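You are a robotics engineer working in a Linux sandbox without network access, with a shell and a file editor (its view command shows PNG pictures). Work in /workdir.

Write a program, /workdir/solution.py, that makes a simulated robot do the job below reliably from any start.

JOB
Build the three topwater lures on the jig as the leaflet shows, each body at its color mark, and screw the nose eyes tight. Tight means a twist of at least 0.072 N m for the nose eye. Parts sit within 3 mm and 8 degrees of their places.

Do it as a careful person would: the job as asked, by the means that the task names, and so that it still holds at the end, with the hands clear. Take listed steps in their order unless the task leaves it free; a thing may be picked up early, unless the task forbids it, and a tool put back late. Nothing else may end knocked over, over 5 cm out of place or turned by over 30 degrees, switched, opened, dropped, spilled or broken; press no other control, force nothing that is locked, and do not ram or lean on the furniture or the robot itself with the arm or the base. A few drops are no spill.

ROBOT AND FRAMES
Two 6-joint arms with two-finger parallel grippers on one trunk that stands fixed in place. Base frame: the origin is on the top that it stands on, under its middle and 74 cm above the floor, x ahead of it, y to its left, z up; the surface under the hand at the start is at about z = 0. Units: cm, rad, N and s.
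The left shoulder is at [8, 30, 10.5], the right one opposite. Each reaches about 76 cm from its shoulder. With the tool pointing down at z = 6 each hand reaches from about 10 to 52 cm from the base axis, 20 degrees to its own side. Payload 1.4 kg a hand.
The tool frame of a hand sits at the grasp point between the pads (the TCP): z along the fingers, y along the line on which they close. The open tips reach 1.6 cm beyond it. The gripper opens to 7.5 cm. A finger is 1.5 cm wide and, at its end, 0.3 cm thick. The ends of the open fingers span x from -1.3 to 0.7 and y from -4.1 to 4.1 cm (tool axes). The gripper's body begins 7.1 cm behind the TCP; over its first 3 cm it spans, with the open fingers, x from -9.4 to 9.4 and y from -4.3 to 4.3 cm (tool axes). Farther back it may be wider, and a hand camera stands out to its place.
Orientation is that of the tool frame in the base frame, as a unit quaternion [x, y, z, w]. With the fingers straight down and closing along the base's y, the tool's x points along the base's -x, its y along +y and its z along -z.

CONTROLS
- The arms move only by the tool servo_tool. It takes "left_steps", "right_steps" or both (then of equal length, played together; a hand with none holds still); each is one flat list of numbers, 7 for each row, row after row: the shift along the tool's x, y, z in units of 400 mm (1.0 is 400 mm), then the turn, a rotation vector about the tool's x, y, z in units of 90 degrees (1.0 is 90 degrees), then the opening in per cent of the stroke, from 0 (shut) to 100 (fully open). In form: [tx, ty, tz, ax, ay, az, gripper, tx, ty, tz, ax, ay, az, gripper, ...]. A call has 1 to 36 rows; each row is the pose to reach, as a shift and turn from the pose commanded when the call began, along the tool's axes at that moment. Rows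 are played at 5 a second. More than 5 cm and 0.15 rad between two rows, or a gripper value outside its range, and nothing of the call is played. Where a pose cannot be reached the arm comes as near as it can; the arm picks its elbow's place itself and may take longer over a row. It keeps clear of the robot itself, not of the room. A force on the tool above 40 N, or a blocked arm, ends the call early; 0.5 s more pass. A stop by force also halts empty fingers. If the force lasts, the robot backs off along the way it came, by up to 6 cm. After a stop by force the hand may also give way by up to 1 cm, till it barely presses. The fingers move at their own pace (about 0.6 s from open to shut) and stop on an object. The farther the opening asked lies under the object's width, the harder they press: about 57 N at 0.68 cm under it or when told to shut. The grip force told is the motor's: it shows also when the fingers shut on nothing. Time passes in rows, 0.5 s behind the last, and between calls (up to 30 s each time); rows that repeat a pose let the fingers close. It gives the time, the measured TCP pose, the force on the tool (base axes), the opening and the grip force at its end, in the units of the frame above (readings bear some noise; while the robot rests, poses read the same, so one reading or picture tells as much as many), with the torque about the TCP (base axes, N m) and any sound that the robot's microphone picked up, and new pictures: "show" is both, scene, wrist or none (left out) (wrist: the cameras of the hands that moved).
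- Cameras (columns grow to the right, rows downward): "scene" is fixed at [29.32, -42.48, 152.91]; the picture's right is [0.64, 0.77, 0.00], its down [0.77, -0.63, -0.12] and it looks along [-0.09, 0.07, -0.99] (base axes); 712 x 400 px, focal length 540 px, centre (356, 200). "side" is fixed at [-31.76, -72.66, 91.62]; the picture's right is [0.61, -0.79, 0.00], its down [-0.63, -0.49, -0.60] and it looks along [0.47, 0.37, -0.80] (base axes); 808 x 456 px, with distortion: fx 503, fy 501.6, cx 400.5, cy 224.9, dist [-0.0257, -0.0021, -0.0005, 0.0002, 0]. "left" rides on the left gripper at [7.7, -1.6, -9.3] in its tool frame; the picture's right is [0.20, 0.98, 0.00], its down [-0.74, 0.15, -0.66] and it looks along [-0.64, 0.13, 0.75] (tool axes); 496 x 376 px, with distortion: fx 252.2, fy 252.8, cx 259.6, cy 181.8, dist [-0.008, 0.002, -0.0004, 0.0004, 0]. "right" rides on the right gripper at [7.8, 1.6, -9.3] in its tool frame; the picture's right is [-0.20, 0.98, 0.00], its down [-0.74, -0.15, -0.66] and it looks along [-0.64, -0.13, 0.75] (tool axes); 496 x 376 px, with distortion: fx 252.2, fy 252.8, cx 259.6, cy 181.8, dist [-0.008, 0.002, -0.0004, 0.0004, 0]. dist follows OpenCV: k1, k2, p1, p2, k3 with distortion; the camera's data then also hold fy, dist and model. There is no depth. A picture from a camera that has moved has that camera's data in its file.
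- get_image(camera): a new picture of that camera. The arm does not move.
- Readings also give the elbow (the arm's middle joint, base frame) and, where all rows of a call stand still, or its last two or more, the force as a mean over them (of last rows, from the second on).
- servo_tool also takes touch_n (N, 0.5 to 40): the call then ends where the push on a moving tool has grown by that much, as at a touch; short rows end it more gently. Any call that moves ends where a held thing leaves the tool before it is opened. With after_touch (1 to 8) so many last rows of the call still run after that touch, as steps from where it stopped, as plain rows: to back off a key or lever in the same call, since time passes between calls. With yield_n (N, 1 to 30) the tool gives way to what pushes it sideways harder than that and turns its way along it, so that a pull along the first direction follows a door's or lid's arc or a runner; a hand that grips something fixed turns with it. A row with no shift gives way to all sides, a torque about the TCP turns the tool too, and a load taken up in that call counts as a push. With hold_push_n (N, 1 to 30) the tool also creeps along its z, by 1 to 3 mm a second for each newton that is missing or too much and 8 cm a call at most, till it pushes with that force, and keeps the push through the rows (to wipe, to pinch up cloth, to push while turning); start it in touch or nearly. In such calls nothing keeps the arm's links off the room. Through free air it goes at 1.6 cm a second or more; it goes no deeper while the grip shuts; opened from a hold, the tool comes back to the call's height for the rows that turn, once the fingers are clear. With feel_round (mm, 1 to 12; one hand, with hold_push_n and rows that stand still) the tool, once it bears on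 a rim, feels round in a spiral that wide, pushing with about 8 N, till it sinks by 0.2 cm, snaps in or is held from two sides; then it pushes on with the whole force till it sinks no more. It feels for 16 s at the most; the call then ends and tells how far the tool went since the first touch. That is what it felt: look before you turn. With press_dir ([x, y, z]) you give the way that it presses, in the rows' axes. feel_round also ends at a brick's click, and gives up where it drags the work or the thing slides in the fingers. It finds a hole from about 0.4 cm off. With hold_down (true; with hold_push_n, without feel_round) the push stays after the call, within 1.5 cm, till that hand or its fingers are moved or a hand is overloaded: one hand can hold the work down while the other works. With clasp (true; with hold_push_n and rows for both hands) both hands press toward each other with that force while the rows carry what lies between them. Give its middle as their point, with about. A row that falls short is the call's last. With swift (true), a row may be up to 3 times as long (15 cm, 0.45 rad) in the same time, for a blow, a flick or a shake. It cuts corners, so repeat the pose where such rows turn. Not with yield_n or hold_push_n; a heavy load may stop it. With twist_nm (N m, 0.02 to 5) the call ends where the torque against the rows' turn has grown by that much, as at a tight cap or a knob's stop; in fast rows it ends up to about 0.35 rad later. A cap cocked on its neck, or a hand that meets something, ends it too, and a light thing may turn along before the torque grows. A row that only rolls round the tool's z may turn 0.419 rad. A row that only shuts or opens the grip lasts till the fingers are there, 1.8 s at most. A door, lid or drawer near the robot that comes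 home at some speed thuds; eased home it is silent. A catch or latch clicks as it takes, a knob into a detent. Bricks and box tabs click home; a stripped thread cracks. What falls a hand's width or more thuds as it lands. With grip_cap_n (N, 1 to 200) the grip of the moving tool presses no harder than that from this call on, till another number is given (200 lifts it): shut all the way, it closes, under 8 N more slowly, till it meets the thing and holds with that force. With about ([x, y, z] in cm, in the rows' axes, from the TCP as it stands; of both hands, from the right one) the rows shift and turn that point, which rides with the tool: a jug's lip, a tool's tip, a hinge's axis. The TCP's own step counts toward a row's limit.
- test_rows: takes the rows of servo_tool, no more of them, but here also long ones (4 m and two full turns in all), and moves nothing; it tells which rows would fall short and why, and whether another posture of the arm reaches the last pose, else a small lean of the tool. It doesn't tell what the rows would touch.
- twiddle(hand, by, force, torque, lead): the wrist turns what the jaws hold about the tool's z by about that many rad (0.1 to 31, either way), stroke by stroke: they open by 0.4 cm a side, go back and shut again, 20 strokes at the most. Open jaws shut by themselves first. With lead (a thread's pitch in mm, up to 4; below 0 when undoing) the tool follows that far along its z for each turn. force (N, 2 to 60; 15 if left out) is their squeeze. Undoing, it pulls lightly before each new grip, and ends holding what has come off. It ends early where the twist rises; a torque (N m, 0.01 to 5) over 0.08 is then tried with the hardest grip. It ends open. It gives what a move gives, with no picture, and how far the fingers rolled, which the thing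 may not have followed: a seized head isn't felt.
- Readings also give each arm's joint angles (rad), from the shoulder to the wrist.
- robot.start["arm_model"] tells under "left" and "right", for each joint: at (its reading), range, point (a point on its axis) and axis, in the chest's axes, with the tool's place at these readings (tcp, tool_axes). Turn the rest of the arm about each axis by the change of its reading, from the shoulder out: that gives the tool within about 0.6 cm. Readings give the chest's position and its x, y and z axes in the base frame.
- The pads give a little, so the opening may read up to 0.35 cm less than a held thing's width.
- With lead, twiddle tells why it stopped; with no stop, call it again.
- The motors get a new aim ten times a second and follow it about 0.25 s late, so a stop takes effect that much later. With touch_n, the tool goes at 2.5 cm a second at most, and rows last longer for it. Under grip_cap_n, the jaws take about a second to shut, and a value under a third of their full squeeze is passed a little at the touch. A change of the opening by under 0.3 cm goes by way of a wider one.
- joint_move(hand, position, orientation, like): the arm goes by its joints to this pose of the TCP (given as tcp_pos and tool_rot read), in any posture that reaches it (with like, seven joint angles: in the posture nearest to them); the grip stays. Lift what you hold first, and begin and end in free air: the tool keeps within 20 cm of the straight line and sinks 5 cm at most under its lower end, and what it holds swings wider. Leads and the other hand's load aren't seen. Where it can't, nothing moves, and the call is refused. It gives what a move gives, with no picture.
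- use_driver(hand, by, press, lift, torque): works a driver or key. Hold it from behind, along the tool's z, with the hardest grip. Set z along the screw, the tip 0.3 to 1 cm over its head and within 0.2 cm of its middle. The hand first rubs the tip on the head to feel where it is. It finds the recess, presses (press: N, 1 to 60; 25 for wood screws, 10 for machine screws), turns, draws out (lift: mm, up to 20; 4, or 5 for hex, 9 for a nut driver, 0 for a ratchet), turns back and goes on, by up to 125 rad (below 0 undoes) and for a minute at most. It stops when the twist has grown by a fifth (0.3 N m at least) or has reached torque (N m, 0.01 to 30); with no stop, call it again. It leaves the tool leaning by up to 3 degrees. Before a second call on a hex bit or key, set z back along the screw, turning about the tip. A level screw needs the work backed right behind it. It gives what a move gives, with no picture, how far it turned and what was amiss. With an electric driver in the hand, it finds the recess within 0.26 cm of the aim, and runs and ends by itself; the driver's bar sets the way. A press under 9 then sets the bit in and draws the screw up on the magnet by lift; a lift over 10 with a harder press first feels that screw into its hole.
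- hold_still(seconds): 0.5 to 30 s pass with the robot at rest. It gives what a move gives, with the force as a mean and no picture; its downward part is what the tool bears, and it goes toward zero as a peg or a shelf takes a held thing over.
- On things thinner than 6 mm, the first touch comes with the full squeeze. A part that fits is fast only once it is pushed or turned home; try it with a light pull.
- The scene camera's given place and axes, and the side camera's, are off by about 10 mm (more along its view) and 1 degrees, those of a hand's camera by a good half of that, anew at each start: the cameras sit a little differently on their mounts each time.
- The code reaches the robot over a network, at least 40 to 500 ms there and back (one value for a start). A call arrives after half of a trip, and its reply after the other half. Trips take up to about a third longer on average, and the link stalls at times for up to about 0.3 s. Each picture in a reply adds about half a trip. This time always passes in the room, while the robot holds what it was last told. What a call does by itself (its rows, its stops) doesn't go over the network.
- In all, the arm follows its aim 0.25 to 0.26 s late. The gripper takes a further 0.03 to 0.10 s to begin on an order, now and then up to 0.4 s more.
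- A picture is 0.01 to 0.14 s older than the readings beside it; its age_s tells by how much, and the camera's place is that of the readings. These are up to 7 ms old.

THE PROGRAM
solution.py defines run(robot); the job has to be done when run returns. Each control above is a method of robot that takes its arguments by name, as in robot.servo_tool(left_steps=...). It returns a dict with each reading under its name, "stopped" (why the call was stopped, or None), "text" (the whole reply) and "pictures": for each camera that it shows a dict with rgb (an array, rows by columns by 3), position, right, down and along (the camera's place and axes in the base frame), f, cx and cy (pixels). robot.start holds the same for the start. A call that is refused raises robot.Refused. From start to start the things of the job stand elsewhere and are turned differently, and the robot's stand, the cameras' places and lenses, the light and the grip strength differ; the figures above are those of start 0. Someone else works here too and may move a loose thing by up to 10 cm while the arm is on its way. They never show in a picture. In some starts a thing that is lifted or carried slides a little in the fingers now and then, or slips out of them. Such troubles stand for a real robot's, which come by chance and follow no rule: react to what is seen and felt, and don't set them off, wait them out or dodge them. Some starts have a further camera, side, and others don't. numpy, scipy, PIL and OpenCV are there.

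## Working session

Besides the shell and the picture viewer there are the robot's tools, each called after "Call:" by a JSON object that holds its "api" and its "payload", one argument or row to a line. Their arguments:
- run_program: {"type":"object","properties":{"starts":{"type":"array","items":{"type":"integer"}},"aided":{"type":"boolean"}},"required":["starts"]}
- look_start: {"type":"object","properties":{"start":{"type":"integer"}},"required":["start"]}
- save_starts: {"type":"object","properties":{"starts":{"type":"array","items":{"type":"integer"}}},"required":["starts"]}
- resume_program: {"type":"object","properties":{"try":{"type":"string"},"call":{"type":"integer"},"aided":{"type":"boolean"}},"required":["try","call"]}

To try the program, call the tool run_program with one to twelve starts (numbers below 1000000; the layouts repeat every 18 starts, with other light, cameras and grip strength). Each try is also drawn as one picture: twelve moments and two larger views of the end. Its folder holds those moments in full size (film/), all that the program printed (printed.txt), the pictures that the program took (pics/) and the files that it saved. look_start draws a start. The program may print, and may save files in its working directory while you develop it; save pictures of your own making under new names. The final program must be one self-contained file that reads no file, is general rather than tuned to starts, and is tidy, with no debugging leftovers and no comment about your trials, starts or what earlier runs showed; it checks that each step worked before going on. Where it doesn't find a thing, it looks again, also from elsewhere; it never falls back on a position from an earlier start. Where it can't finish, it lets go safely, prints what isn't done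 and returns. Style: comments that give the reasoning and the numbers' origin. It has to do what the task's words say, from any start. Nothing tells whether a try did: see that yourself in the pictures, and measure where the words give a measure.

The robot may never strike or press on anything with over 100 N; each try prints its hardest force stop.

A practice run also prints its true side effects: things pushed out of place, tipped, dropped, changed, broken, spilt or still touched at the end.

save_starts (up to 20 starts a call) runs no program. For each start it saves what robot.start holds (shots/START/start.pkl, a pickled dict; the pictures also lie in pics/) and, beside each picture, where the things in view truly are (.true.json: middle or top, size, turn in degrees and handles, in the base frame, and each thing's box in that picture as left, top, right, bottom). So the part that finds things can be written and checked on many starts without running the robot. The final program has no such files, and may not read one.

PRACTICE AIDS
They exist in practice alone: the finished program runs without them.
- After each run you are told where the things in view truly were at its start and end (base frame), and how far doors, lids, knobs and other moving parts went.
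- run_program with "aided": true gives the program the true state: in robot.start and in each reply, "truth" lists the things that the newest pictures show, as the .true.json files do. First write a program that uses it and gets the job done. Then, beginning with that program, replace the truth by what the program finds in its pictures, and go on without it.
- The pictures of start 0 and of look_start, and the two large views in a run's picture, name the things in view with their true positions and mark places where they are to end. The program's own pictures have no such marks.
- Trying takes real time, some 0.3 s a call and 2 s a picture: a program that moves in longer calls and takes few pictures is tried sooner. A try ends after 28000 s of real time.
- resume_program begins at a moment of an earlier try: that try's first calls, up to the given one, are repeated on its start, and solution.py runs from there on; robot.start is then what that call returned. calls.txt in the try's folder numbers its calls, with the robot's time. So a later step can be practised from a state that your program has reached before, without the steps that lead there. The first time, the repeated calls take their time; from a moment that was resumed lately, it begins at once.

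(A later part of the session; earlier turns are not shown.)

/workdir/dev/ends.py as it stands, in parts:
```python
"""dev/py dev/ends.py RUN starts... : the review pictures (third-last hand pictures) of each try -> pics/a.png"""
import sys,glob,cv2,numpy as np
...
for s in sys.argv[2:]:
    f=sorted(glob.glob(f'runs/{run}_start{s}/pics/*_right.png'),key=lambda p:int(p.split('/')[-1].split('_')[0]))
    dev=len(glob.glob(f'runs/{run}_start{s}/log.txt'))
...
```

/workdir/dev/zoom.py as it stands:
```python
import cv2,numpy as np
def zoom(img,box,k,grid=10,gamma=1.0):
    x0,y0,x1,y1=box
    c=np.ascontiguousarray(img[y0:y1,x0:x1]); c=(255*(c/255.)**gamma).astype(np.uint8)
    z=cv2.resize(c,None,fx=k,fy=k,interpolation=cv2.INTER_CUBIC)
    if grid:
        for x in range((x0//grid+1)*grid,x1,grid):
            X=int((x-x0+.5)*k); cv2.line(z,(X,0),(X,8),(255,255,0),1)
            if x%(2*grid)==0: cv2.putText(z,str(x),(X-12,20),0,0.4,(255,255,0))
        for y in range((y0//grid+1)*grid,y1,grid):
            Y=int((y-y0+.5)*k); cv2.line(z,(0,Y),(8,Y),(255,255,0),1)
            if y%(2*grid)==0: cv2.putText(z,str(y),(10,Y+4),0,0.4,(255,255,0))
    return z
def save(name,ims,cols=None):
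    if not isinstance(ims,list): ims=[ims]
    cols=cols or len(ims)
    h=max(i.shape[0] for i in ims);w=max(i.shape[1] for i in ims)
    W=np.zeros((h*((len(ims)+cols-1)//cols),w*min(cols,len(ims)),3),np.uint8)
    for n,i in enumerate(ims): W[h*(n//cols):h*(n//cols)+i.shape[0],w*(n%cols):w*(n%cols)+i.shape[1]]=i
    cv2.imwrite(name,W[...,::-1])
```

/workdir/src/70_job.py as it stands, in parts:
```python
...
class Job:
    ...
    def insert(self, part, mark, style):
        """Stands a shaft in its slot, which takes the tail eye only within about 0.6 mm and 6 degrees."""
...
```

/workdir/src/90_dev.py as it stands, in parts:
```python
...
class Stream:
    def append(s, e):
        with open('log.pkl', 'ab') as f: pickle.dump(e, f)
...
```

Call:
{"api": "run_program", "payload": {
  "starts": [67,68,69,71,72,73,74,75,76,77,78,88]
}}

```text
start 67: the program ran to its end; ended at 1098 s after 703 calls; force stops 0; side effects: none; picture: runs/021_start67/film.png
truly, at the start (base frame, cm): lure jig middle [26.0, -35.0, 1.1], turned -90.0 degrees; lure shaft middle [26.4, -1.1, 7.2], turned -79.0 degrees; propeller middle [22.4, -64.0, 3.2], turned -84.0 degrees; white lure body middle [21.3, -8.8, 4.3], turned -79.0 degrees; red lure head middle [16.3, -16.4, 3.4], turned -79.0 degrees; lure shaft middle [27.7, -7.5, 7.2], turned -79.0 degrees; propeller middle [23.0, -70.7, 3.2], turned -84.0 degrees; orange lure body middle [22.6, -15.1, 3.8], turned -79.0 degrees; propeller middle [28.6, -63.4, 3.2], turned -84.0 degrees; black lure head middle [13.7, -3.7, 3.4], turned -79.0 degrees; lure shaft middle [29.0, -13.8, 7.2], turned -79.0 degrees; propeller middle [29.3, -70.1, 3.2], turned -84.0 degrees; green lure body middle [20.0, -2.4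, 4.3], turned -79.0 degrees; yellow lure head middle [15.0, -10.1, 3.4], turned -79.0 degrees; nose eye middle [23.7, -56.8, 4.0], turned -84.0 degrees; clear coat tin middle [46.0, 28.0, 5.0], turned -95.0 degrees
truly, at the end (base frame, cm): lure jig middle [26.0, -35.0, 1.1], turned -90.0 degrees; lure shaft middle [26.6, -26.5, 7.5], turned -90.0 degrees; propeller middle [26.6, -26.5, 4.1], turned 97.0 degrees; white lure body middle [26.5, -26.6, 8.1], turned -109.0 degrees; red lure head middle [26.6, -26.6, 12.0], turned -78.0 degrees; lure shaft middle [30.3, -33.8, 2.8], turned -103.0 degrees; propeller middle [33.2, -34.7, 1.4], turned 63.0 degrees; orange lure body middle [30.0, -33.7, 3.1], turned -114.0 degrees; black lure head middle [26.0, -32.6, 4.7], turned -124.0 degrees; lure shaft middle [26.6, -43.5, 7.5], turned -90.0 degrees; propeller middle [26.5, -43.5, 4.1], turned -96.0 degrees; red bead middle [26.6, -26.6, 5.1], turned 5.0 degrees; green lure body middle [26.5, -43.5, 7.0], turned -174.0 degrees; yellow lure head middle [26.5, -43.5, 10.9], turned 89.0 degrees; nose eye middle [26.6, -43.5, 14.9], turned -46.0 degrees; nose eye middle [23.6, -31.8, 6.0], turned -61.0 degrees
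The nose eye at the green mark is tight: 0.14 N m after 4.0 turns.
Stopped: a nose eye has come off its shaft. Not done: eye at the orange mark, eye at the white mark.

start 68: the program ran to its end; ended at 1245 s after 584 calls; force stops 0; side effects: none; picture: runs/021_start68/film.png
truly, at the start (base frame, cm): lure jig middle [21.0, -35.0, 1.1], turned -90.0 degrees; lure shaft middle [26.6, -3.6, 7.2], turned -92.0 degrees; propeller middle [33.7, -63.1, 3.2], turned -107.0 degrees; red bead middle [28.9, -54.7, 3.3], turned -107.0 degrees; white lure body middle [19.9, -9.8, 4.3], turned -92.0 degrees; red lure head middle [13.1, -16.0, 3.4], turned -92.0 degrees; lure shaft middle [26.4, -10.1, 7.2], turned -92.0 degrees; propeller middle [31.7, -69.6, 3.2], turned -107.0 degrees; red bead middle [27.0, -60.9, 3.3], turned -107.0 degrees; orange lure body middle [19.6, -16.3, 3.8], turned -92.0 degrees; propeller middle [39.7, -64.9, 3.2], turned -107.0 degrees; black lure head middle [13.6, -3.1, 3.4], turned -92.0 degrees; lure shaft middle [26.1, -16.6, 7.2], turned -92.0 degrees; propeller middle [37.7, -71.5, 3.2], turned -107.0 degrees; red bead middle [25.2, -67.1, 3.3], turned -107.0 degrees; green lure body middle [20.1, -3.3, 4.3], turned -92.0 degrees
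truly, at the end (base frame, cm): lure jig middle [21.0, -35.0, 1.1], turned -90.0 degrees; lure shaft middle [21.6, -26.5, 7.5], turned -89.0 degrees; propeller middle [21.6, -26.5, 4.1], turned 92.0 degrees; red bead middle [21.6, -43.4, 5.1], turned -85.0 degrees; white lure body middle [21.5, -26.5, 8.1], turned -145.0 degrees; red lure head middle [21.5, -26.5, 12.0], turned -86.0 degrees; lure shaft middle [21.6, -35.0, 7.5], turned -90.0 degrees; propeller middle [21.5, -35.0, 10.0], turned -89.0 degrees; red bead middle [21.5, -34.9, 5.1], turned -71.0 degrees; orange lure body middle [21.5, -35.0, 7.6], turned -129.0 degrees; propeller middle [21.6, -35.0, 4.1], turned -90.0 degrees; black lure head middle [21.5, -35.0, 12.0], turned -89.0 degrees; propeller middle [21.6, -43.5, 4.1], turned -92.0 degrees; red bead middle [21.5, -26.5, 5.1], turned -31.0 degrees; green lure body middle [21.7, -43.5, 8.1], turned 162.0 degrees; yellow lure head middle [21.7, -43.5, 12.0], turned 90.0 degrees
The nose eye at the green mark is tight: 0.13 N m after 4.0 turns.
The nose eye at the orange mark is tight: 0.16 N m after 4.1 turns.
The nose eye at the white mark is tight: 0.14 N m after 4.1 turns.
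The three lures are built.

start 69: the program ran to its end; ended at 1040 s after 524 calls; force stops 0; side effects: none; picture: runs/021_start69/film.png
truly, at the start (base frame, cm): lure jig middle [21.0, -35.0, 1.1], turned -90.0 degrees; lure shaft middle [39.8, -4.1, 7.2], turned -96.0 degrees; propeller middle [21.9, -65.6, 3.2], turned -59.0 degrees; red bead middle [12.5, -63.5, 3.3], turned -59.0 degrees; white lure body middle [32.6, -9.9, 4.3], turned -96.0 degrees; red lure head middle [25.5, -15.8, 3.4], turned -96.0 degrees; lure shaft middle [39.1, -10.6, 7.2], turned -96.0 degrees; propeller middle [25.5, -71.4, 3.2], turned -59.0 degrees; red bead middle [15.9, -69.0, 3.3], turned -59.0 degrees; orange lure body middle [32.0, -16.4, 3.8], turned -96.0 degrees; propeller middle [27.3, -62.3, 3.2], turned -59.0 degrees; black lure head middle [26.8, -2.8, 3.4], turned -96.0 degrees; lure shaft middle [38.5, -17.1, 7.2], turned -96.0 degrees; propeller middle [30.8, -68.1, 3.2], turned -59.0 degrees; red bead middle [19.2, -74.6, 3.3], turned -59.0 degrees; green lure body middle [33.3, -3.5, 4.3], turned -96.0 degrees
truly, at the end (base frame, cm): lure jig middle [21.0, -35.0, 1.1], turned -90.0 degrees; lure shaft middle [21.6, -26.5, 7.5], turned -90.0 degrees; propeller middle [21.5, -35.0, 10.0], turned -87.0 degrees; red bead middle [21.6, -43.4, 5.1], turned -19.0 degrees; white lure body middle [21.6, -26.6, 8.1], turned -124.0 degrees; red lure head middle [21.6, -26.5, 12.0], turned -89.0 degrees; lure shaft middle [21.6, -35.0, 7.5], turned -90.0 degrees; propeller middle [21.6, -43.5, 4.1], turned -90.0 degrees; red bead middle [21.6, -34.9, 5.1], turned 4.0 degrees; orange lure body middle [21.5, -35.0, 7.6], turned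 -132.0 degrees; propeller middle [21.5, -26.6, 4.1], turned 91.0 degrees; black lure head middle [21.5, -35.0, 12.0], turned -87.0 degrees; lure shaft middle [21.6, -43.5, 7.5], turned -90.0 degrees; propeller middle [21.6, -35.0, 4.1], turned -87.0 degrees; red bead middle [21.6, -26.5, 5.1], turned 17.0 degrees; green lure body middle [21.6, -43.6, 8.1], turned 176.0 degrees
The nose eye at the green mark is tight: 0.13 N m after 4.1 turns.
The nose eye at the orange mark is tight: 0.17 N m after 4.1 turns.
The nose eye at the white mark is tight: 0.17 N m after 4.1 turns.
The three lures are built.

start 71: the program ran to its end; ended at 1135 s after 525 calls; force stops 0; side effects: none; picture: runs/021_start71/film.png
truly, at the start (base frame, cm): lure jig middle [21.0, -35.0, 1.1], turned -90.0 degrees; lure shaft middle [26.0, -2.2, 7.2], turned -98.0 degrees; propeller middle [21.3, -64.7, 3.2], turned -56.0 degrees; red bead middle [11.7, -63.1, 3.3], turned -56.0 degrees; white lure body middle [18.6, -7.7, 4.3], turned -98.0 degrees; red lure head middle [11.3, -13.2, 3.4], turned -98.0 degrees; lure shaft middle [25.1, -8.7, 7.2], turned -98.0 degrees; propeller middle [25.1, -70.4, 3.2], turned -56.0 degrees; red bead middle [15.4, -68.5, 3.3], turned -56.0 degrees; orange lure body middle [17.7, -14.2, 3.8], turned -98.0 degrees; propeller middle [26.5, -61.2, 3.2], turned -56.0 degrees; black lure head middle [13.1, -0.4, 3.4], turned -98.0 degrees; lure shaft middle [24.1, -15.1, 7.2], turned -98.0 degrees; propeller middle [30.3, -66.9, 3.2], turned -56.0 degrees; red bead middle [19.0, -73.9, 3.3], turned -56.0 degrees; green lure body middle [19.6, -1.3, 4.3], turned -98.0 degrees
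truly, at the end (base frame, cm): lure jig middle [21.0, -35.0, 1.1], turned -90.0 degrees; lure shaft middle [21.6, -26.5, 7.5], turned -91.0 degrees; propeller middle [21.5, -35.0, 10.0], turned -91.0 degrees; red bead middle [21.5, -43.5, 5.1], turned -12.0 degrees; white lure body middle [21.6, -26.5, 8.1], turned -151.0 degrees; red lure head middle [21.6, -26.5, 12.0], turned -91.0 degrees; lure shaft middle [21.6, -35.0, 7.5], turned -91.0 degrees; propeller middle [21.6, -43.5, 4.1], turned -87.0 degrees; red bead middle [21.5, -35.0, 5.1], turned -1.0 degrees; orange lure body middle [21.6, -35.0, 7.6], turned 176.0 degrees; propeller middle [21.6, -26.5, 4.1], turned 88.0 degrees; black lure head middle [21.5, -35.0, 12.0], turned -89.0 degrees; propeller middle [21.6, -35.0, 4.1], turned -90.0 degrees; red bead middle [21.6, -26.4, 5.1], turned 26.0 degrees; green lure body middle [21.6, -43.4, 8.1], turned 160.0 degrees; yellow lure head middle [21.6, -43.4, 12.0], turned 91.0 degrees
The nose eye at the green mark is tight: 0.12 N m after 4.0 turns.
The nose eye at the orange mark is tight: 0.15 N m after 4.1 turns.
The nose eye at the white mark is tight: 0.14 N m after 4.1 turns.
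The three lures are built.

start 72: the program ran to its end; ended at 1080 s after 552 calls; force stops 0; side effects: none; picture: runs/021_start72/film.png
truly, at the start (base frame, cm): lure jig middle [21.0, -35.0, 1.1], turned -90.0 degrees; lure shaft middle [29.9, -2.9, 7.2], turned -109.0 degrees; propeller middle [19.5, -66.6, 3.2], turned -95.0 degrees; red bead middle [13.1, -59.4, 3.3], turned -95.0 degrees; white lure body middle [21.6, -6.9, 4.3], turned -109.0 degrees; red lure head middle [13.4, -11.0, 3.4], turned -109.0 degrees; lure shaft middle [27.8, -9.1, 7.2], turned -109.0 degrees; propeller middle [18.9, -73.4, 3.2], turned -95.0 degrees; red bead middle [12.5, -65.8, 3.3], turned -95.0 degrees; orange lure body middle [19.5, -13.1, 3.8], turned -109.0 degrees; propeller middle [25.8, -67.2, 3.2], turned -95.0 degrees; black lure head middle [17.6, 1.3, 3.4], turned -109.0 degrees; lure shaft middle [25.6, -15.2, 7.2], turned -109.0 degrees; propeller middle [25.2, -74.0, 3.2], turned -95.0 degrees; red bead middle [12.0, -72.3, 3.3], turned -95.0 degrees; green lure body middle [23.7, -0.8, 4.3], turned -109.0 degrees
truly, at the end (base frame, cm): lure jig middle [21.0, -35.0, 1.1], turned -90.0 degrees; lure shaft middle [21.6, -26.5, 7.5], turned -89.0 degrees; propeller middle [21.6, -26.4, 4.1], turned 92.0 degrees; red bead middle [21.7, -43.4, 5.1], turned -68.0 degrees; white lure body middle [21.5, -26.5, 8.1], turned -148.0 degrees; red lure head middle [21.5, -26.5, 12.0], turned -87.0 degrees; propeller middle [21.5, -35.0, 4.1], turned -88.0 degrees; red bead middle [21.5, -35.0, 5.1], turned -43.0 degrees; orange lure body middle [21.5, -35.0, 7.6], turned 179.0 degrees; propeller middle [21.5, -35.0, 10.0],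 turned -91.0 degrees; black lure head middle [21.5, -35.0, 12.0], turned -91.0 degrees; propeller middle [21.6, -43.5, 4.1], turned -91.0 degrees; red bead middle [21.5, -26.5, 5.1], turned -2.0 degrees; green lure body middle [21.7, -43.5, 8.1], turned 150.0 degrees; yellow lure head middle [21.7, -43.5, 12.0], turned 91.0 degrees; nose eye middle [21.6, -43.5, 14.9], turned -56.0 degrees
The nose eye at the green mark is tight: 0.12 N m after 4.0 turns.
The nose eye at the orange mark is tight: 0.18 N m after 4.1 turns.
The nose eye at the white mark is tight: 0.14 N m after 4.0 turns.
The three lures are built.

start 73: the program ran to its end; ended at 1060 s after 544 calls; force stops 0; side effects: none; picture: runs/021_start73/film.png
truly, at the start (base frame, cm): lure jig middle [21.0, -35.0, 1.1], turned -90.0 degrees; lure shaft middle [25.6, -0.5, 7.2], turned -96.0 degrees; propeller middle [30.8, -63.5, 3.2], turned -71.0 degrees; red bead middle [22.1, -59.4, 3.3], turned -71.0 degrees; white lure body middle [18.5, -6.3, 4.3], turned -96.0 degrees; red lure head middle [11.4, -12.2, 3.4], turned -96.0 degrees; lure shaft middle [25.0, -6.9, 7.2], turned -96.0 degrees; propeller middle [33.0, -69.9, 3.2], turned -71.0 degrees; red bead middle [24.1, -65.5, 3.3], turned -71.0 degrees; orange lure body middle [17.9, -12.8, 3.8], turned -96.0 degrees; propeller middle [36.8, -61.5, 3.2], turned -71.0 degrees; black lure head middle [12.7, 0.8, 3.4], turned -96.0 degrees; lure shaft middle [24.3, -13.4, 7.2], turned -96.0 degrees; propeller middle [39.0, -67.9, 3.2], turned -71.0 degrees; red bead middle [26.2, -71.7, 3.3], turned -71.0 degrees; green lure body middle [19.1, 0.2, 4.3], turned -96.0 degrees
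truly, at the end (base frame, cm): lure jig middle [21.0, -35.0, 1.1], turned -90.0 degrees; lure shaft middle [21.6, -26.5, 7.5], turned -88.0 degrees; propeller middle [21.5, -26.5, 4.1], turned 93.0 degrees; red bead middle [21.6, -43.5, 5.1], turned -54.0 degrees; white lure body middle [21.6, -26.6, 8.1], turned -150.0 degrees; red lure head middle [21.6, -26.6, 12.0], turned -89.0 degrees; lure shaft middle [21.6, -35.0, 7.5], turned -91.0 degrees; propeller middle [21.6, -34.9, 4.1], turned -90.0 degrees; red bead middle [21.6, -34.9, 5.1], turned -35.0 degrees; orange lure body middle [21.5, -35.0, 7.6], turned -173.0 degrees; propeller middle [21.5, -35.0, 10.0], turned -89.0 degrees; black lure head middle [21.5, -35.0, 12.0], turned -90.0 degrees; lure shaft middle [21.6, -43.5, 7.5], turned -91.0 degrees; propeller middle [21.6, -43.5, 4.1], turned -92.0 degrees; red bead middle [21.6, -26.4, 5.1], turned -1.0 degrees; green lure body middle [21.7, -43.5, 8.1], turned 164.0 degrees
The nose eye at the green mark is tight: 0.13 N m after 4.1 turns.
The nose eye at the orange mark is tight: 0.16 N m after 4.1 turns.
The nose eye at the white mark is tight: 0.13 N m after 4.0 turns.
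The three lures are built.

start 74: the program ran to its end; ended at 1081 s after 530 calls; force stops 0; side effects: none; picture: runs/021_start74/film.png
truly, at the start (base frame, cm): lure jig middle [21.0, -35.0, 1.1], turned -90.0 degrees; lure shaft middle [32.2, -0.9, 7.2], turned -94.0 degrees; propeller middle [18.0, -63.7, 3.2], turned -95.0 degrees; red bead middle [11.6, -56.4, 3.3], turned -95.0 degrees; white lure body middle [25.2, -6.9, 4.3], turned -94.0 degrees; red lure head middle [18.3, -12.9, 3.4], turned -94.0 degrees; lure shaft middle [31.7, -7.4, 7.2], turned -94.0 degrees; propeller middle [17.4, -70.4, 3.2], turned -95.0 degrees; red bead middle [11.1, -62.8, 3.3], turned -95.0 degrees; orange lure body middle [24.8, -13.4, 3.8], turned -94.0 degrees; propeller middle [24.3, -64.2, 3.2], turned -95.0 degrees; black lure head middle [19.2, 0.1, 3.4], turned -94.0 degrees; lure shaft middle [31.3, -13.9, 7.2], turned -94.0 degrees; propeller middle [23.7, -71.0, 3.2], turned -95.0 degrees; red bead middle [10.5, -69.3, 3.3], turned -95.0 degrees; green lure body middle [25.7, -0.4, 4.3], turned -94.0 degrees
truly, at the end (base frame, cm): lure jig middle [21.0, -35.0, 1.1], turned -90.0 degrees; lure shaft middle [21.6, -26.5, 7.5], turned -90.0 degrees; propeller middle [21.5, -26.4, 4.1], turned 92.0 degrees; red bead middle [21.6, -43.5, 5.1], turned -63.0 degrees; white lure body middle [21.5, -26.5, 8.1], turned -130.0 degrees; red lure head middle [21.5, -26.5, 12.0], turned -86.0 degrees; lure shaft middle [21.6, -35.0, 7.5], turned -90.0 degrees; propeller middle [21.5, -35.0, 4.1], turned -85.0 degrees; red bead middle [21.5, -35.0, 5.1], turned -33.0 degrees; orange lure body middle [21.5, -35.0, 7.6], turned -177.0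 degrees; propeller middle [21.5, -35.0, 10.0], turned -86.0 degrees; black lure head middle [21.5, -35.0, 12.0], turned -85.0 degrees; lure shaft middle [21.6, -43.5, 7.5], turned -90.0 degrees; propeller middle [21.6, -43.6, 4.1], turned -90.0 degrees; red bead middle [21.6, -26.4, 5.1], turned 4.0 degrees; green lure body middle [21.6, -43.6, 8.1], turned 160.0 degrees
The nose eye at the green mark is tight: 0.14 N m after 4.1 turns.
The nose eye at the orange mark is tight: 0.13 N m after 4.1 turns.
The nose eye at the white mark is tight: 0.14 N m after 4.1 turns.
The three lures are built.

start 75: the program ran to its end; ended at 1058 s after 522 calls; force stops 0; side effects: none; picture: runs/021_start75/film.png
truly, at the start (base frame, cm): lure jig middle [21.0, -35.0, 1.1], turned -90.0 degrees; lure shaft middle [26.8, -1.6, 7.2], turned -78.0 degrees; propeller middle [29.1, -64.8, 3.2], turned -99.0 degrees; red bead middle [23.2, -57.1, 3.3], turned -99.0 degrees; white lure body middle [21.8, -9.3, 4.3], turned -78.0 degrees; red lure head middle [16.8, -17.0, 3.4], turned -78.0 degrees; lure shaft middle [28.2, -7.9, 7.2], turned -78.0 degrees; propeller middle [28.1, -71.5, 3.2], turned -99.0 degrees; red bead middle [22.2, -63.5, 3.3], turned -99.0 degrees; orange lure body middle [23.1, -15.6, 3.8], turned -78.0 degrees; propeller middle [35.4, -65.7, 3.2], turned -99.0 degrees; black lure head middle [14.1, -4.2, 3.4], turned -78.0 degrees; lure shaft middle [29.5, -14.3, 7.2], turned -78.0 degrees; propeller middle [34.3, -72.4, 3.2], turned -99.0 degrees; red bead middle [21.3, -69.9, 3.3], turned -99.0 degrees; green lure body middle [20.5, -2.9, 4.3], turned -78.0 degrees
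truly, at the end (base frame, cm): lure jig middle [21.0, -35.0, 1.1], turned -90.0 degrees; lure shaft middle [21.6, -26.5, 7.5], turned -90.0 degrees; propeller middle [21.5, -26.5, 4.1], turned 91.0 degrees; red bead middle [21.6, -43.4, 5.1], turned -85.0 degrees; white lure body middle [21.5, -26.6, 8.1], turned -123.0 degrees; red lure head middle [21.5, -26.6, 12.0], turned -91.0 degrees; lure shaft middle [21.6, -35.0, 7.5], turned -91.0 degrees; propeller middle [21.6, -35.0, 4.1], turned -89.0 degrees; red bead middle [21.6, -35.0, 5.1], turned -49.0 degrees; orange lure body middle [21.5, -35.0, 7.6], turned -132.0 degrees; propeller middle [21.5, -35.0, 10.0], turned -89.0 degrees; black lure head middle [21.5, -35.0, 12.0], turned -88.0 degrees; lure shaft middle [21.6, -43.5, 7.5], turned -91.0 degrees; propeller middle [21.5, -43.5, 4.1], turned -94.0 degrees; red bead middle [21.5, -26.5, 5.1], turned -20.0 degrees; green lure body middle [21.6, -43.5, 8.1], turned 175.0 degrees
The nose eye at the green mark is tight: 0.17 N m after 4.1 turns.
The nose eye at the orange mark is tight: 0.18 N m after 4.0 turns.
The nose eye at the white mark is tight: 0.12 N m after 4.1 turns.
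The three lures are built.

start 76: the program ran to its end; ended at 1231 s after 532 calls; force stops 0; side effects: none; picture: runs/021_start76/film.png
truly, at the start (base frame, cm): lure jig middle [21.0, -35.0, 1.1], turned -90.0 degrees; lure shaft middle [27.2, -0.9, 7.2], turned -79.0 degrees; propeller middle [26.6, -65.1, 3.2], turned -118.0 degrees; red bead middle [23.5, -55.9, 3.3], turned -118.0 degrees; white lure body middle [22.1, -8.6, 4.3], turned -79.0 degrees; red lure head middle [17.0, -16.2, 3.4], turned -79.0 degrees; lure shaft middle [28.5, -7.3, 7.2], turned -79.0 degrees; propeller middle [23.4, -71.1, 3.2], turned -118.0 degrees; red bead middle [20.5, -61.6, 3.3], turned -118.0 degrees; orange lure body middle [23.4, -14.9, 3.8], turned -79.0 degrees; propeller middle [32.1, -68.1, 3.2], turned -118.0 degrees; black lure head middle [14.5, -3.5, 3.4], turned -79.0 degrees; lure shaft middle [29.8, -13.6, 7.2], turned -79.0 degrees; propeller middle [28.9, -74.1, 3.2], turned -118.0 degrees; red bead middle [17.4, -67.4, 3.3], turned -118.0 degrees; green lure body middle [20.8, -2.2, 4.3], turned -79.0 degrees
truly, at the end (base frame, cm): lure jig middle [21.0, -35.0, 1.1], turned -90.0 degrees; lure shaft middle [21.6, -26.5, 7.5], turned -91.0 degrees; propeller middle [21.6, -26.5, 4.1], turned 88.0 degrees; red bead middle [21.6, -43.4, 5.1], turned -124.0 degrees; white lure body middle [21.6, -26.6, 8.1], turned -125.0 degrees; red lure head middle [21.6, -26.6, 12.0], turned -93.0 degrees; lure shaft middle [21.6, -35.0, 7.5], turned -91.0 degrees; propeller middle [21.6, -35.0, 10.0], turned -93.0 degrees; red bead middle [21.6, -35.1, 5.1], turned -70.0 degrees; orange lure body middle [21.6, -35.0, 7.6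], turned -143.0 degrees; propeller middle [21.6, -35.0, 4.1], turned -92.0 degrees; black lure head middle [21.6, -35.0, 12.0], turned -92.0 degrees; lure shaft middle [21.6, -43.5, 7.5], turned -90.0 degrees; propeller middle [21.7, -43.5, 4.1], turned -91.0 degrees; red bead middle [21.7, -26.5, 5.1], turned -34.0 degrees; green lure body middle [21.6, -43.5, 8.1], turned 175.0 degrees
The nose eye at the green mark is tight: 0.12 N m after 4.1 turns.
The nose eye at the orange mark is tight: 0.20 N m after 4.1 turns.
The nose eye at the white mark is tight: 0.16 N m after 4.1 turns.
The three lures are built.

start 77: the program ran to its end; ended at 1067 s after 549 calls; force stops 0; side effects: none; picture: runs/021_start77/film.png
truly, at the start (base frame, cm): lure jig middle [21.0, -35.0, 1.1], turned -90.0 degrees; lure shaft middle [38.7, -1.5, 7.2], turned -95.0 degrees; propeller middle [16.2, -66.3, 3.2], turned -121.0 degrees; red bead middle [13.6, -57.0, 3.3], turned -121.0 degrees; white lure body middle [31.6, -7.4, 4.3], turned -95.0 degrees; red lure head middle [24.6, -13.3, 3.4], turned -95.0 degrees; lure shaft middle [38.1, -8.0, 7.2], turned -95.0 degrees; propeller middle [12.6, -72.2, 3.2], turned -121.0 degrees; red bead middle [10.3, -62.5, 3.3], turned -121.0 degrees; orange lure body middle [31.0, -13.9, 3.8], turned -95.0 degrees; propeller middle [21.5, -69.6, 3.2], turned -121.0 degrees; black lure head middle [25.7, -0.3, 3.4], turned -95.0 degrees; lure shaft middle [37.5, -14.5, 7.2], turned -95.0 degrees; propeller middle [18.0, -75.4, 3.2], turned -121.0 degrees; red bead middle [6.9, -68.1, 3.3], turned -121.0 degrees; green lure body middle [32.2, -0.9, 4.3], turned -95.0 degrees
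truly, at the end (base frame, cm): lure jig middle [21.0, -35.0, 1.1], turned -90.0 degrees; propeller middle [21.6, -26.4, 4.1], turned 90.0 degrees; red bead middle [21.6, -43.4, 5.1], turned -81.0 degrees; white lure body middle [21.6, -26.4, 8.1], turned -132.0 degrees; red lure head middle [21.6, -26.4, 12.0], turned -90.0 degrees; propeller middle [21.6, -35.0, 4.1], turned -86.0 degrees; red bead middle [21.6, -34.9, 5.1], turned -58.0 degrees; propeller middle [21.6, -34.9, 10.0], turned -87.0 degrees; black lure head middle [21.6, -34.9, 12.0], turned -86.0 degrees; lure shaft middle [21.6, -43.5, 7.5], turned -90.0 degrees; propeller middle [21.7, -43.5, 4.1], turned -89.0 degrees; red bead middle [21.5, -26.5, 5.1], turned -27.0 degrees; green lure body middle [21.6, -43.4, 8.1], turned 179.0 degrees; yellow lure head middle [21.6, -43.4, 12.0], turned 91.0 degrees; nose eye middle [21.6, -43.5, 14.9], turned -60.0 degrees; nose eye middle [21.6, -35.0, 14.9], turned -38.0 degrees
The nose eye at the green mark is tight: 0.15 N m after 4.1 turns.
The nose eye at the orange mark is tight: 0.13 N m after 4.1 turns.
The nose eye at the white mark is tight: 0.17 N m after 4.1 turns.
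The three lures are built.

start 78: the program ran to its end; ended at 1108 s after 507 calls; force stops 0; side effects: none; picture: runs/021_start78/film.png
truly, at the start (base frame, cm): lure jig middle [21.0, -35.0, 1.1], turned -90.0 degrees; lure shaft middle [30.3, -1.0, 7.2], turned -84.0 degrees; propeller middle [28.5, -63.9, 3.2], turned -108.0 degrees; red bead middle [23.9, -55.3, 3.3], turned -108.0 degrees; white lure body middle [24.5, -8.2, 4.3], turned -84.0 degrees; red lure head middle [18.8, -15.4, 3.4], turned -84.0 degrees; lure shaft middle [31.0, -7.5, 7.2], turned -84.0 degrees; propeller middle [26.4, -70.3, 3.2], turned -108.0 degrees; red bead middle [21.9, -61.5, 3.3], turned -108.0 degrees; orange lure body middle [25.2, -14.7, 3.8], turned -84.0 degrees; propeller middle [34.5, -65.8, 3.2], turned -108.0 degrees; black lure head middle [17.3, -2.5, 3.4], turned -84.0 degrees; lure shaft middle [31.7, -14.0, 7.2], turned -84.0 degrees; propeller middle [32.4, -72.3, 3.2], turned -108.0 degrees; red bead middle [19.9, -67.7, 3.3], turned -108.0 degrees; green lure body middle [23.8, -1.8, 4.3], turned -84.0 degrees
truly, at the end (base frame, cm): lure jig middle [21.0, -35.0, 1.1], turned -90.0 degrees; lure shaft middle [21.6, -26.5, 7.5], turned -90.0 degrees; propeller middle [21.6, -26.5, 4.1], turned 91.0 degrees; red bead middle [21.6, -43.4, 5.1], turned -127.0 degrees; white lure body middle [21.5, -26.4, 8.1], turned -122.0 degrees; red lure head middle [21.5, -26.4, 12.0], turned -89.0 degrees; lure shaft middle [21.6, -35.0, 7.5], turned -91.0 degrees; propeller middle [21.6, -35.0, 10.0], turned -87.0 degrees; red bead middle [21.6, -34.9, 5.1], turned -57.0 degrees; orange lure body middle [21.6, -35.0, 7.6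], turned -129.0 degrees; propeller middle [21.6, -35.0, 4.1], turned -87.0 degrees; black lure head middle [21.6, -35.0, 12.0], turned -88.0 degrees; lure shaft middle [21.6, -43.5, 7.5], turned -91.0 degrees; propeller middle [21.5, -43.4, 4.1], turned -96.0 degrees; red bead middle [21.5, -26.5, 5.1], turned -32.0 degrees; green lure body middle [21.5, -43.5, 8.1], turned 177.0 degrees
The nose eye at the green mark is tight: 0.14 N m after 4.1 turns.
The nose eye at the orange mark is tight: 0.16 N m after 4.1 turns.
The nose eye at the white mark is tight: 0.12 N m after 4.1 turns.
The three lures are built.

start 88: the program ran to its end; ended at 1235 s after 570 calls; force stops 0; side effects: none; picture: runs/021_start88/film.png
truly, at the start (base frame, cm): lure jig middle [31.1, -32.5, 1.1], turned 135.0 degrees; lure shaft middle [50.1, -63.7, 7.2], turned 134.0 degrees; propeller middle [15.6, -7.6, 3.2], turned 135.0 degrees; red bead middle [25.3, -7.4, 3.3], turned 135.0 degrees; white lure body middle [50.3, -54.5, 4.3], turned 134.0 degrees; red lure head middle [50.5, -45.3, 3.4], turned 134.0 degrees; lure shaft middle [45.6, -59.0, 7.2], turned 134.0 degrees; propeller middle [10.8, -2.8, 3.2], turned 135.0 degrees; red bead middle [20.7, -2.8, 3.3], turned 135.0 degrees; orange lure body middle [45.8, -49.8, 3.8], turned 134.0 degrees; propeller middle [11.1, -12.1, 3.2], turned 135.0 degrees; black lure head middle [59.5, -54.7, 3.4], turned 134.0 degrees; lure shaft middle [41.1, -54.3, 7.2], turned 134.0 degrees; propeller middle [6.3, -7.3, 3.2], turned 135.0 degrees; red bead middle [16.1, 1.8, 3.3], turned 135.0 degrees; green lure body middle [54.8, -59.2, 4.3], turned 134.0 degrees
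truly, at the end (base frame, cm): lure jig middle [31.1, -32.5, 1.1], turned 135.0 degrees; lure shaft middle [36.7, -39.0, 7.5], turned 134.0 degrees; propeller middle [36.7, -39.1, 4.1], turned -49.0 degrees; red bead middle [24.7, -26.9, 5.1], turned 97.0 degrees; white lure body middle [36.7, -39.0, 8.1], turned 140.0 degrees; red lure head middle [36.7, -39.0, 12.0], turned 133.0 degrees; lure shaft middle [30.7, -33.0, 7.5], turned 135.0 degrees; propeller middle [30.7, -33.0, 4.1], turned -47.0 degrees; red bead middle [30.7, -33.0, 5.1], turned 62.0 degrees; orange lure body middle [30.6, -33.0, 7.6], turned 152.0 degrees; propeller middle [24.7, -26.9, 4.1], turned -43.0 degrees; black lure head middle [30.6, -33.0, 12.0], turned 137.0 degrees; lure shaft middle [24.7, -26.9, 7.5], turned 135.0 degrees; propeller middle [30.6, -33.0, 10.0], turned -47.0 degrees; red bead middle [36.7, -39.0, 5.1], turned 42.0 degrees; green lure body middle [24.8, -26.9, 8.1], turned 157.0 degrees
The nose eye at the green mark is tight: 0.13 N m after 4.0 turns.
The nose eye at the orange mark is tight: 0.17 N m after 4.1 turns.
The nose eye at the white mark is tight: 0.17 N m after 4.1 turns.
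The three lures are built.
```

```bash
cd /workdir; ls runs/021_start67/pics | grep png | tr '\n' ' ' | sed 's/_right.png//g'; echo; head -5 runs/021_start67/calls.txt; awk '{print $2}' runs/021_start67/calls.txt | sort | uniq -c | head; grep -n "joint_move\|get_image" runs/021_start67/calls.txt | cut -c1-60 | tr '\n' ';'
```

```text
000_left.png 000 000_scene.png 000_side.png 003 004 006 010 012 015 018 020 027 028 032 034 039 041 043 059 067 068 072 074 081 083 085 099 101 104 106 112 115 127 130 131 136 138 154 157 159 165 167 179 183 184 191 193 221 222 223 224 227 229 233 235 248 251 253 257 259 269 272 273 279 281 295 296 297 300 301 304 307 319 322 324 329 331 342 346 347 350 352 368 371 372 379 381 391 392 394 395 398 399 403 405 418 421 422 425 427 440 443 444 447 449 533 543 587 590 591 597 598 599 600 603 604 605 606 613 614 615 616 621 623 706 752 
1 14.6 s joint_move
2 17.8 s servo_tool
3 22.5 s servo_tool
4 29.9 s servo_tool
5 33.1 s servo_tool
      1 100.6
      1 1000.2
      1 1001.0
      1 1001.8
      1 1002.7
      1 1003.5
      1 1004.2
      1 1005.0
      1 1005.8
      1 1007.0
1:1 14.6 s joint_move;6:6 33.9 s joint_move;23:23 64.6 s joint_move;56:56 111.0 s joint_move;83:83 151.6 s joint_move;105:105 193.1 s joint_move;129:129 234.3 s joint_move;152:152 276.9 s joint_move;193:193 334.9 s joint_move;215:215 373.9 s joint_move;234:234 412.7 s joint_move;260:260 456.6 s joint_move;281:281 490.2 s joint_move;303:303 524.9 s joint_move;327:327 568.5 s joint_move;352:352 620.9 s joint_move;374:374 662.4 s joint_move;395:395 696.7 s joint_move;537:537 891.6 s joint_move;
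```

View /workdir/runs/021_start67/film.png

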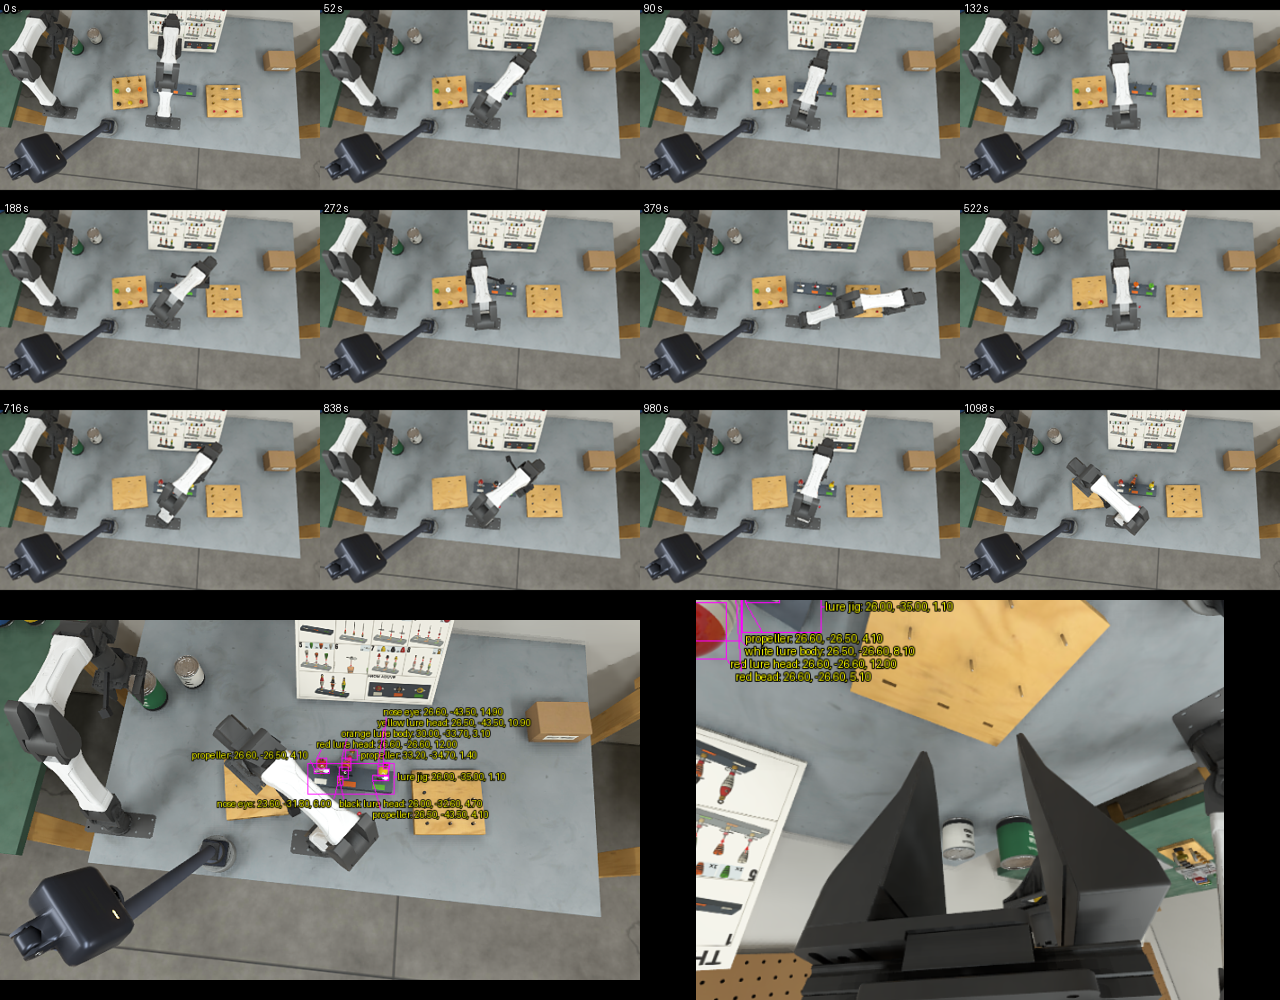

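```bash
cd /workdir; cat > dev/pp.py <<'E'
"""dev/py dev/pp.py RUN cols scale nums... : saved hand pictures, upright -> pics/a.png"""
import sys,cv2,numpy as np
from zoom import save
run,cols,k=sys.argv[1],int(sys.argv[2]),float(sys.argv[3]);ims=[]
for n in sys.argv[4:]:
    im=cv2.imread(f'runs/{run}/pics/{int(n):03d}_right.png')[::-1,::-1,::-1];im=cv2.resize(im,None,fx=k,fy=k,interpolation=cv2.INTER_CUBIC if k>1 else cv2.INTER_AREA);cv2.putText(im,n,(3,16),0,.6,(255,255,0),2);ims.append(im)
save('pics/a.png',ims,cols)
E
dev/py dev/pp.py 021_start67 3 1 179 183 184 191 193 221 222 223 224; sed -n 150,196p runs/021_start67/calls.txt | awk '{printf "%s:%s ",$1,$2}'
```

```text
150:271.6 151:276.2 152:276.9 153:282.8 154:285.4 155:286.9 156:287.9 157:288.6 158:289.4 159:290.2 160:292.1 161:294.0 162:299.4 163:300.4 164:301.1 165:301.9 166:302.7 167:303.5 168:304.3 169:305.0 170:305.8 171:306.8 172:307.6 173:308.3 174:309.1 175:309.9 176:310.7 177:311.4 178:312.4 179:313.2 180:314.2 181:314.9 182:315.7 183:316.5 184:318.0 185:319.4 186:320.2 187:320.9 188:322.3 189:325.0 190:328.1 191:331.9 192:334.1 193:334.9 194:339.0 195:341.6 196:343.0 
```

View /workdir/pics/a.png

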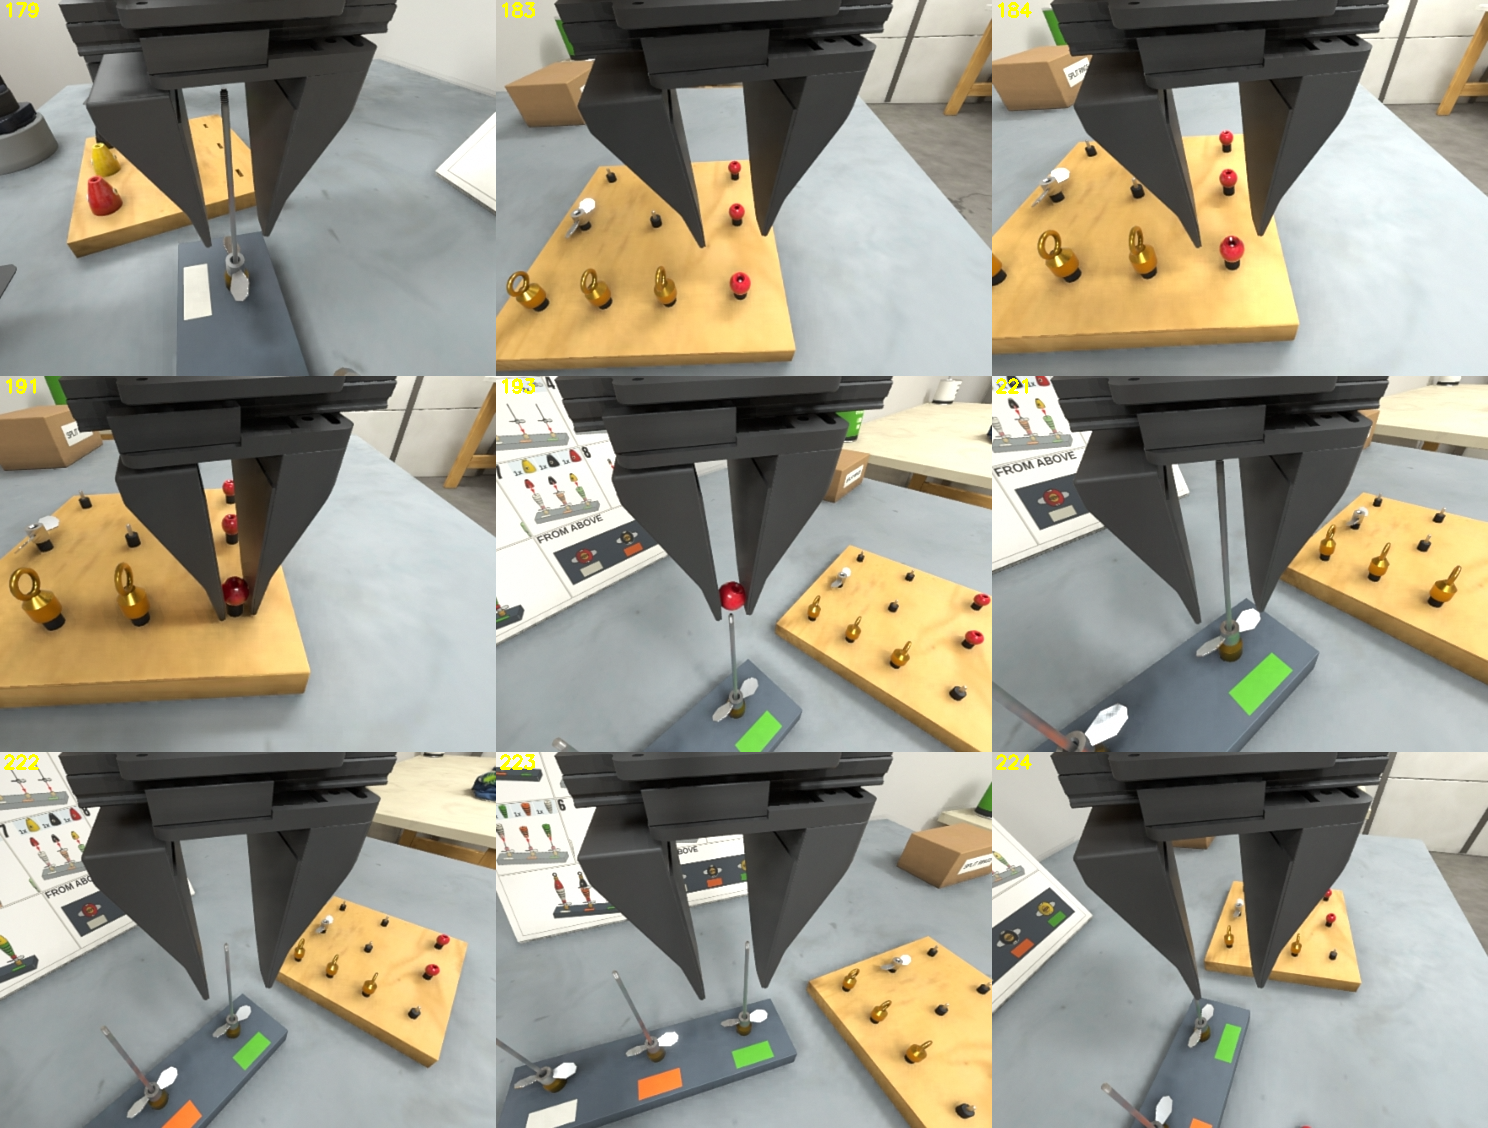

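```bash
cd /workdir; python3 - <<'E'
import sys;sys.path.insert(0,'dev')
import cv2,numpy as np
from zoom import save
ims=[]
for n in (184,191,193,233,235,257,259,221):
    im=cv2.imread(f'runs/021_start67/pics/{n:03d}_right.png')[::-1,::-1,::-1][175:285,190:290];im=cv2.resize(im,None,fx=3.6,fy=3.6,interpolation=cv2.INTER_CUBIC);cv2.putText(im,str(n),(3,16),0,.6,(255,255,0),2);ims.append(im)
save('pics/b.png',ims,4)
E
dev/py dev/pp.py 021_start67 4 0.75 449 533 543 587 590 599 600 603 605 613 621 623 706 752 447 440
```

```text
(no output)
```

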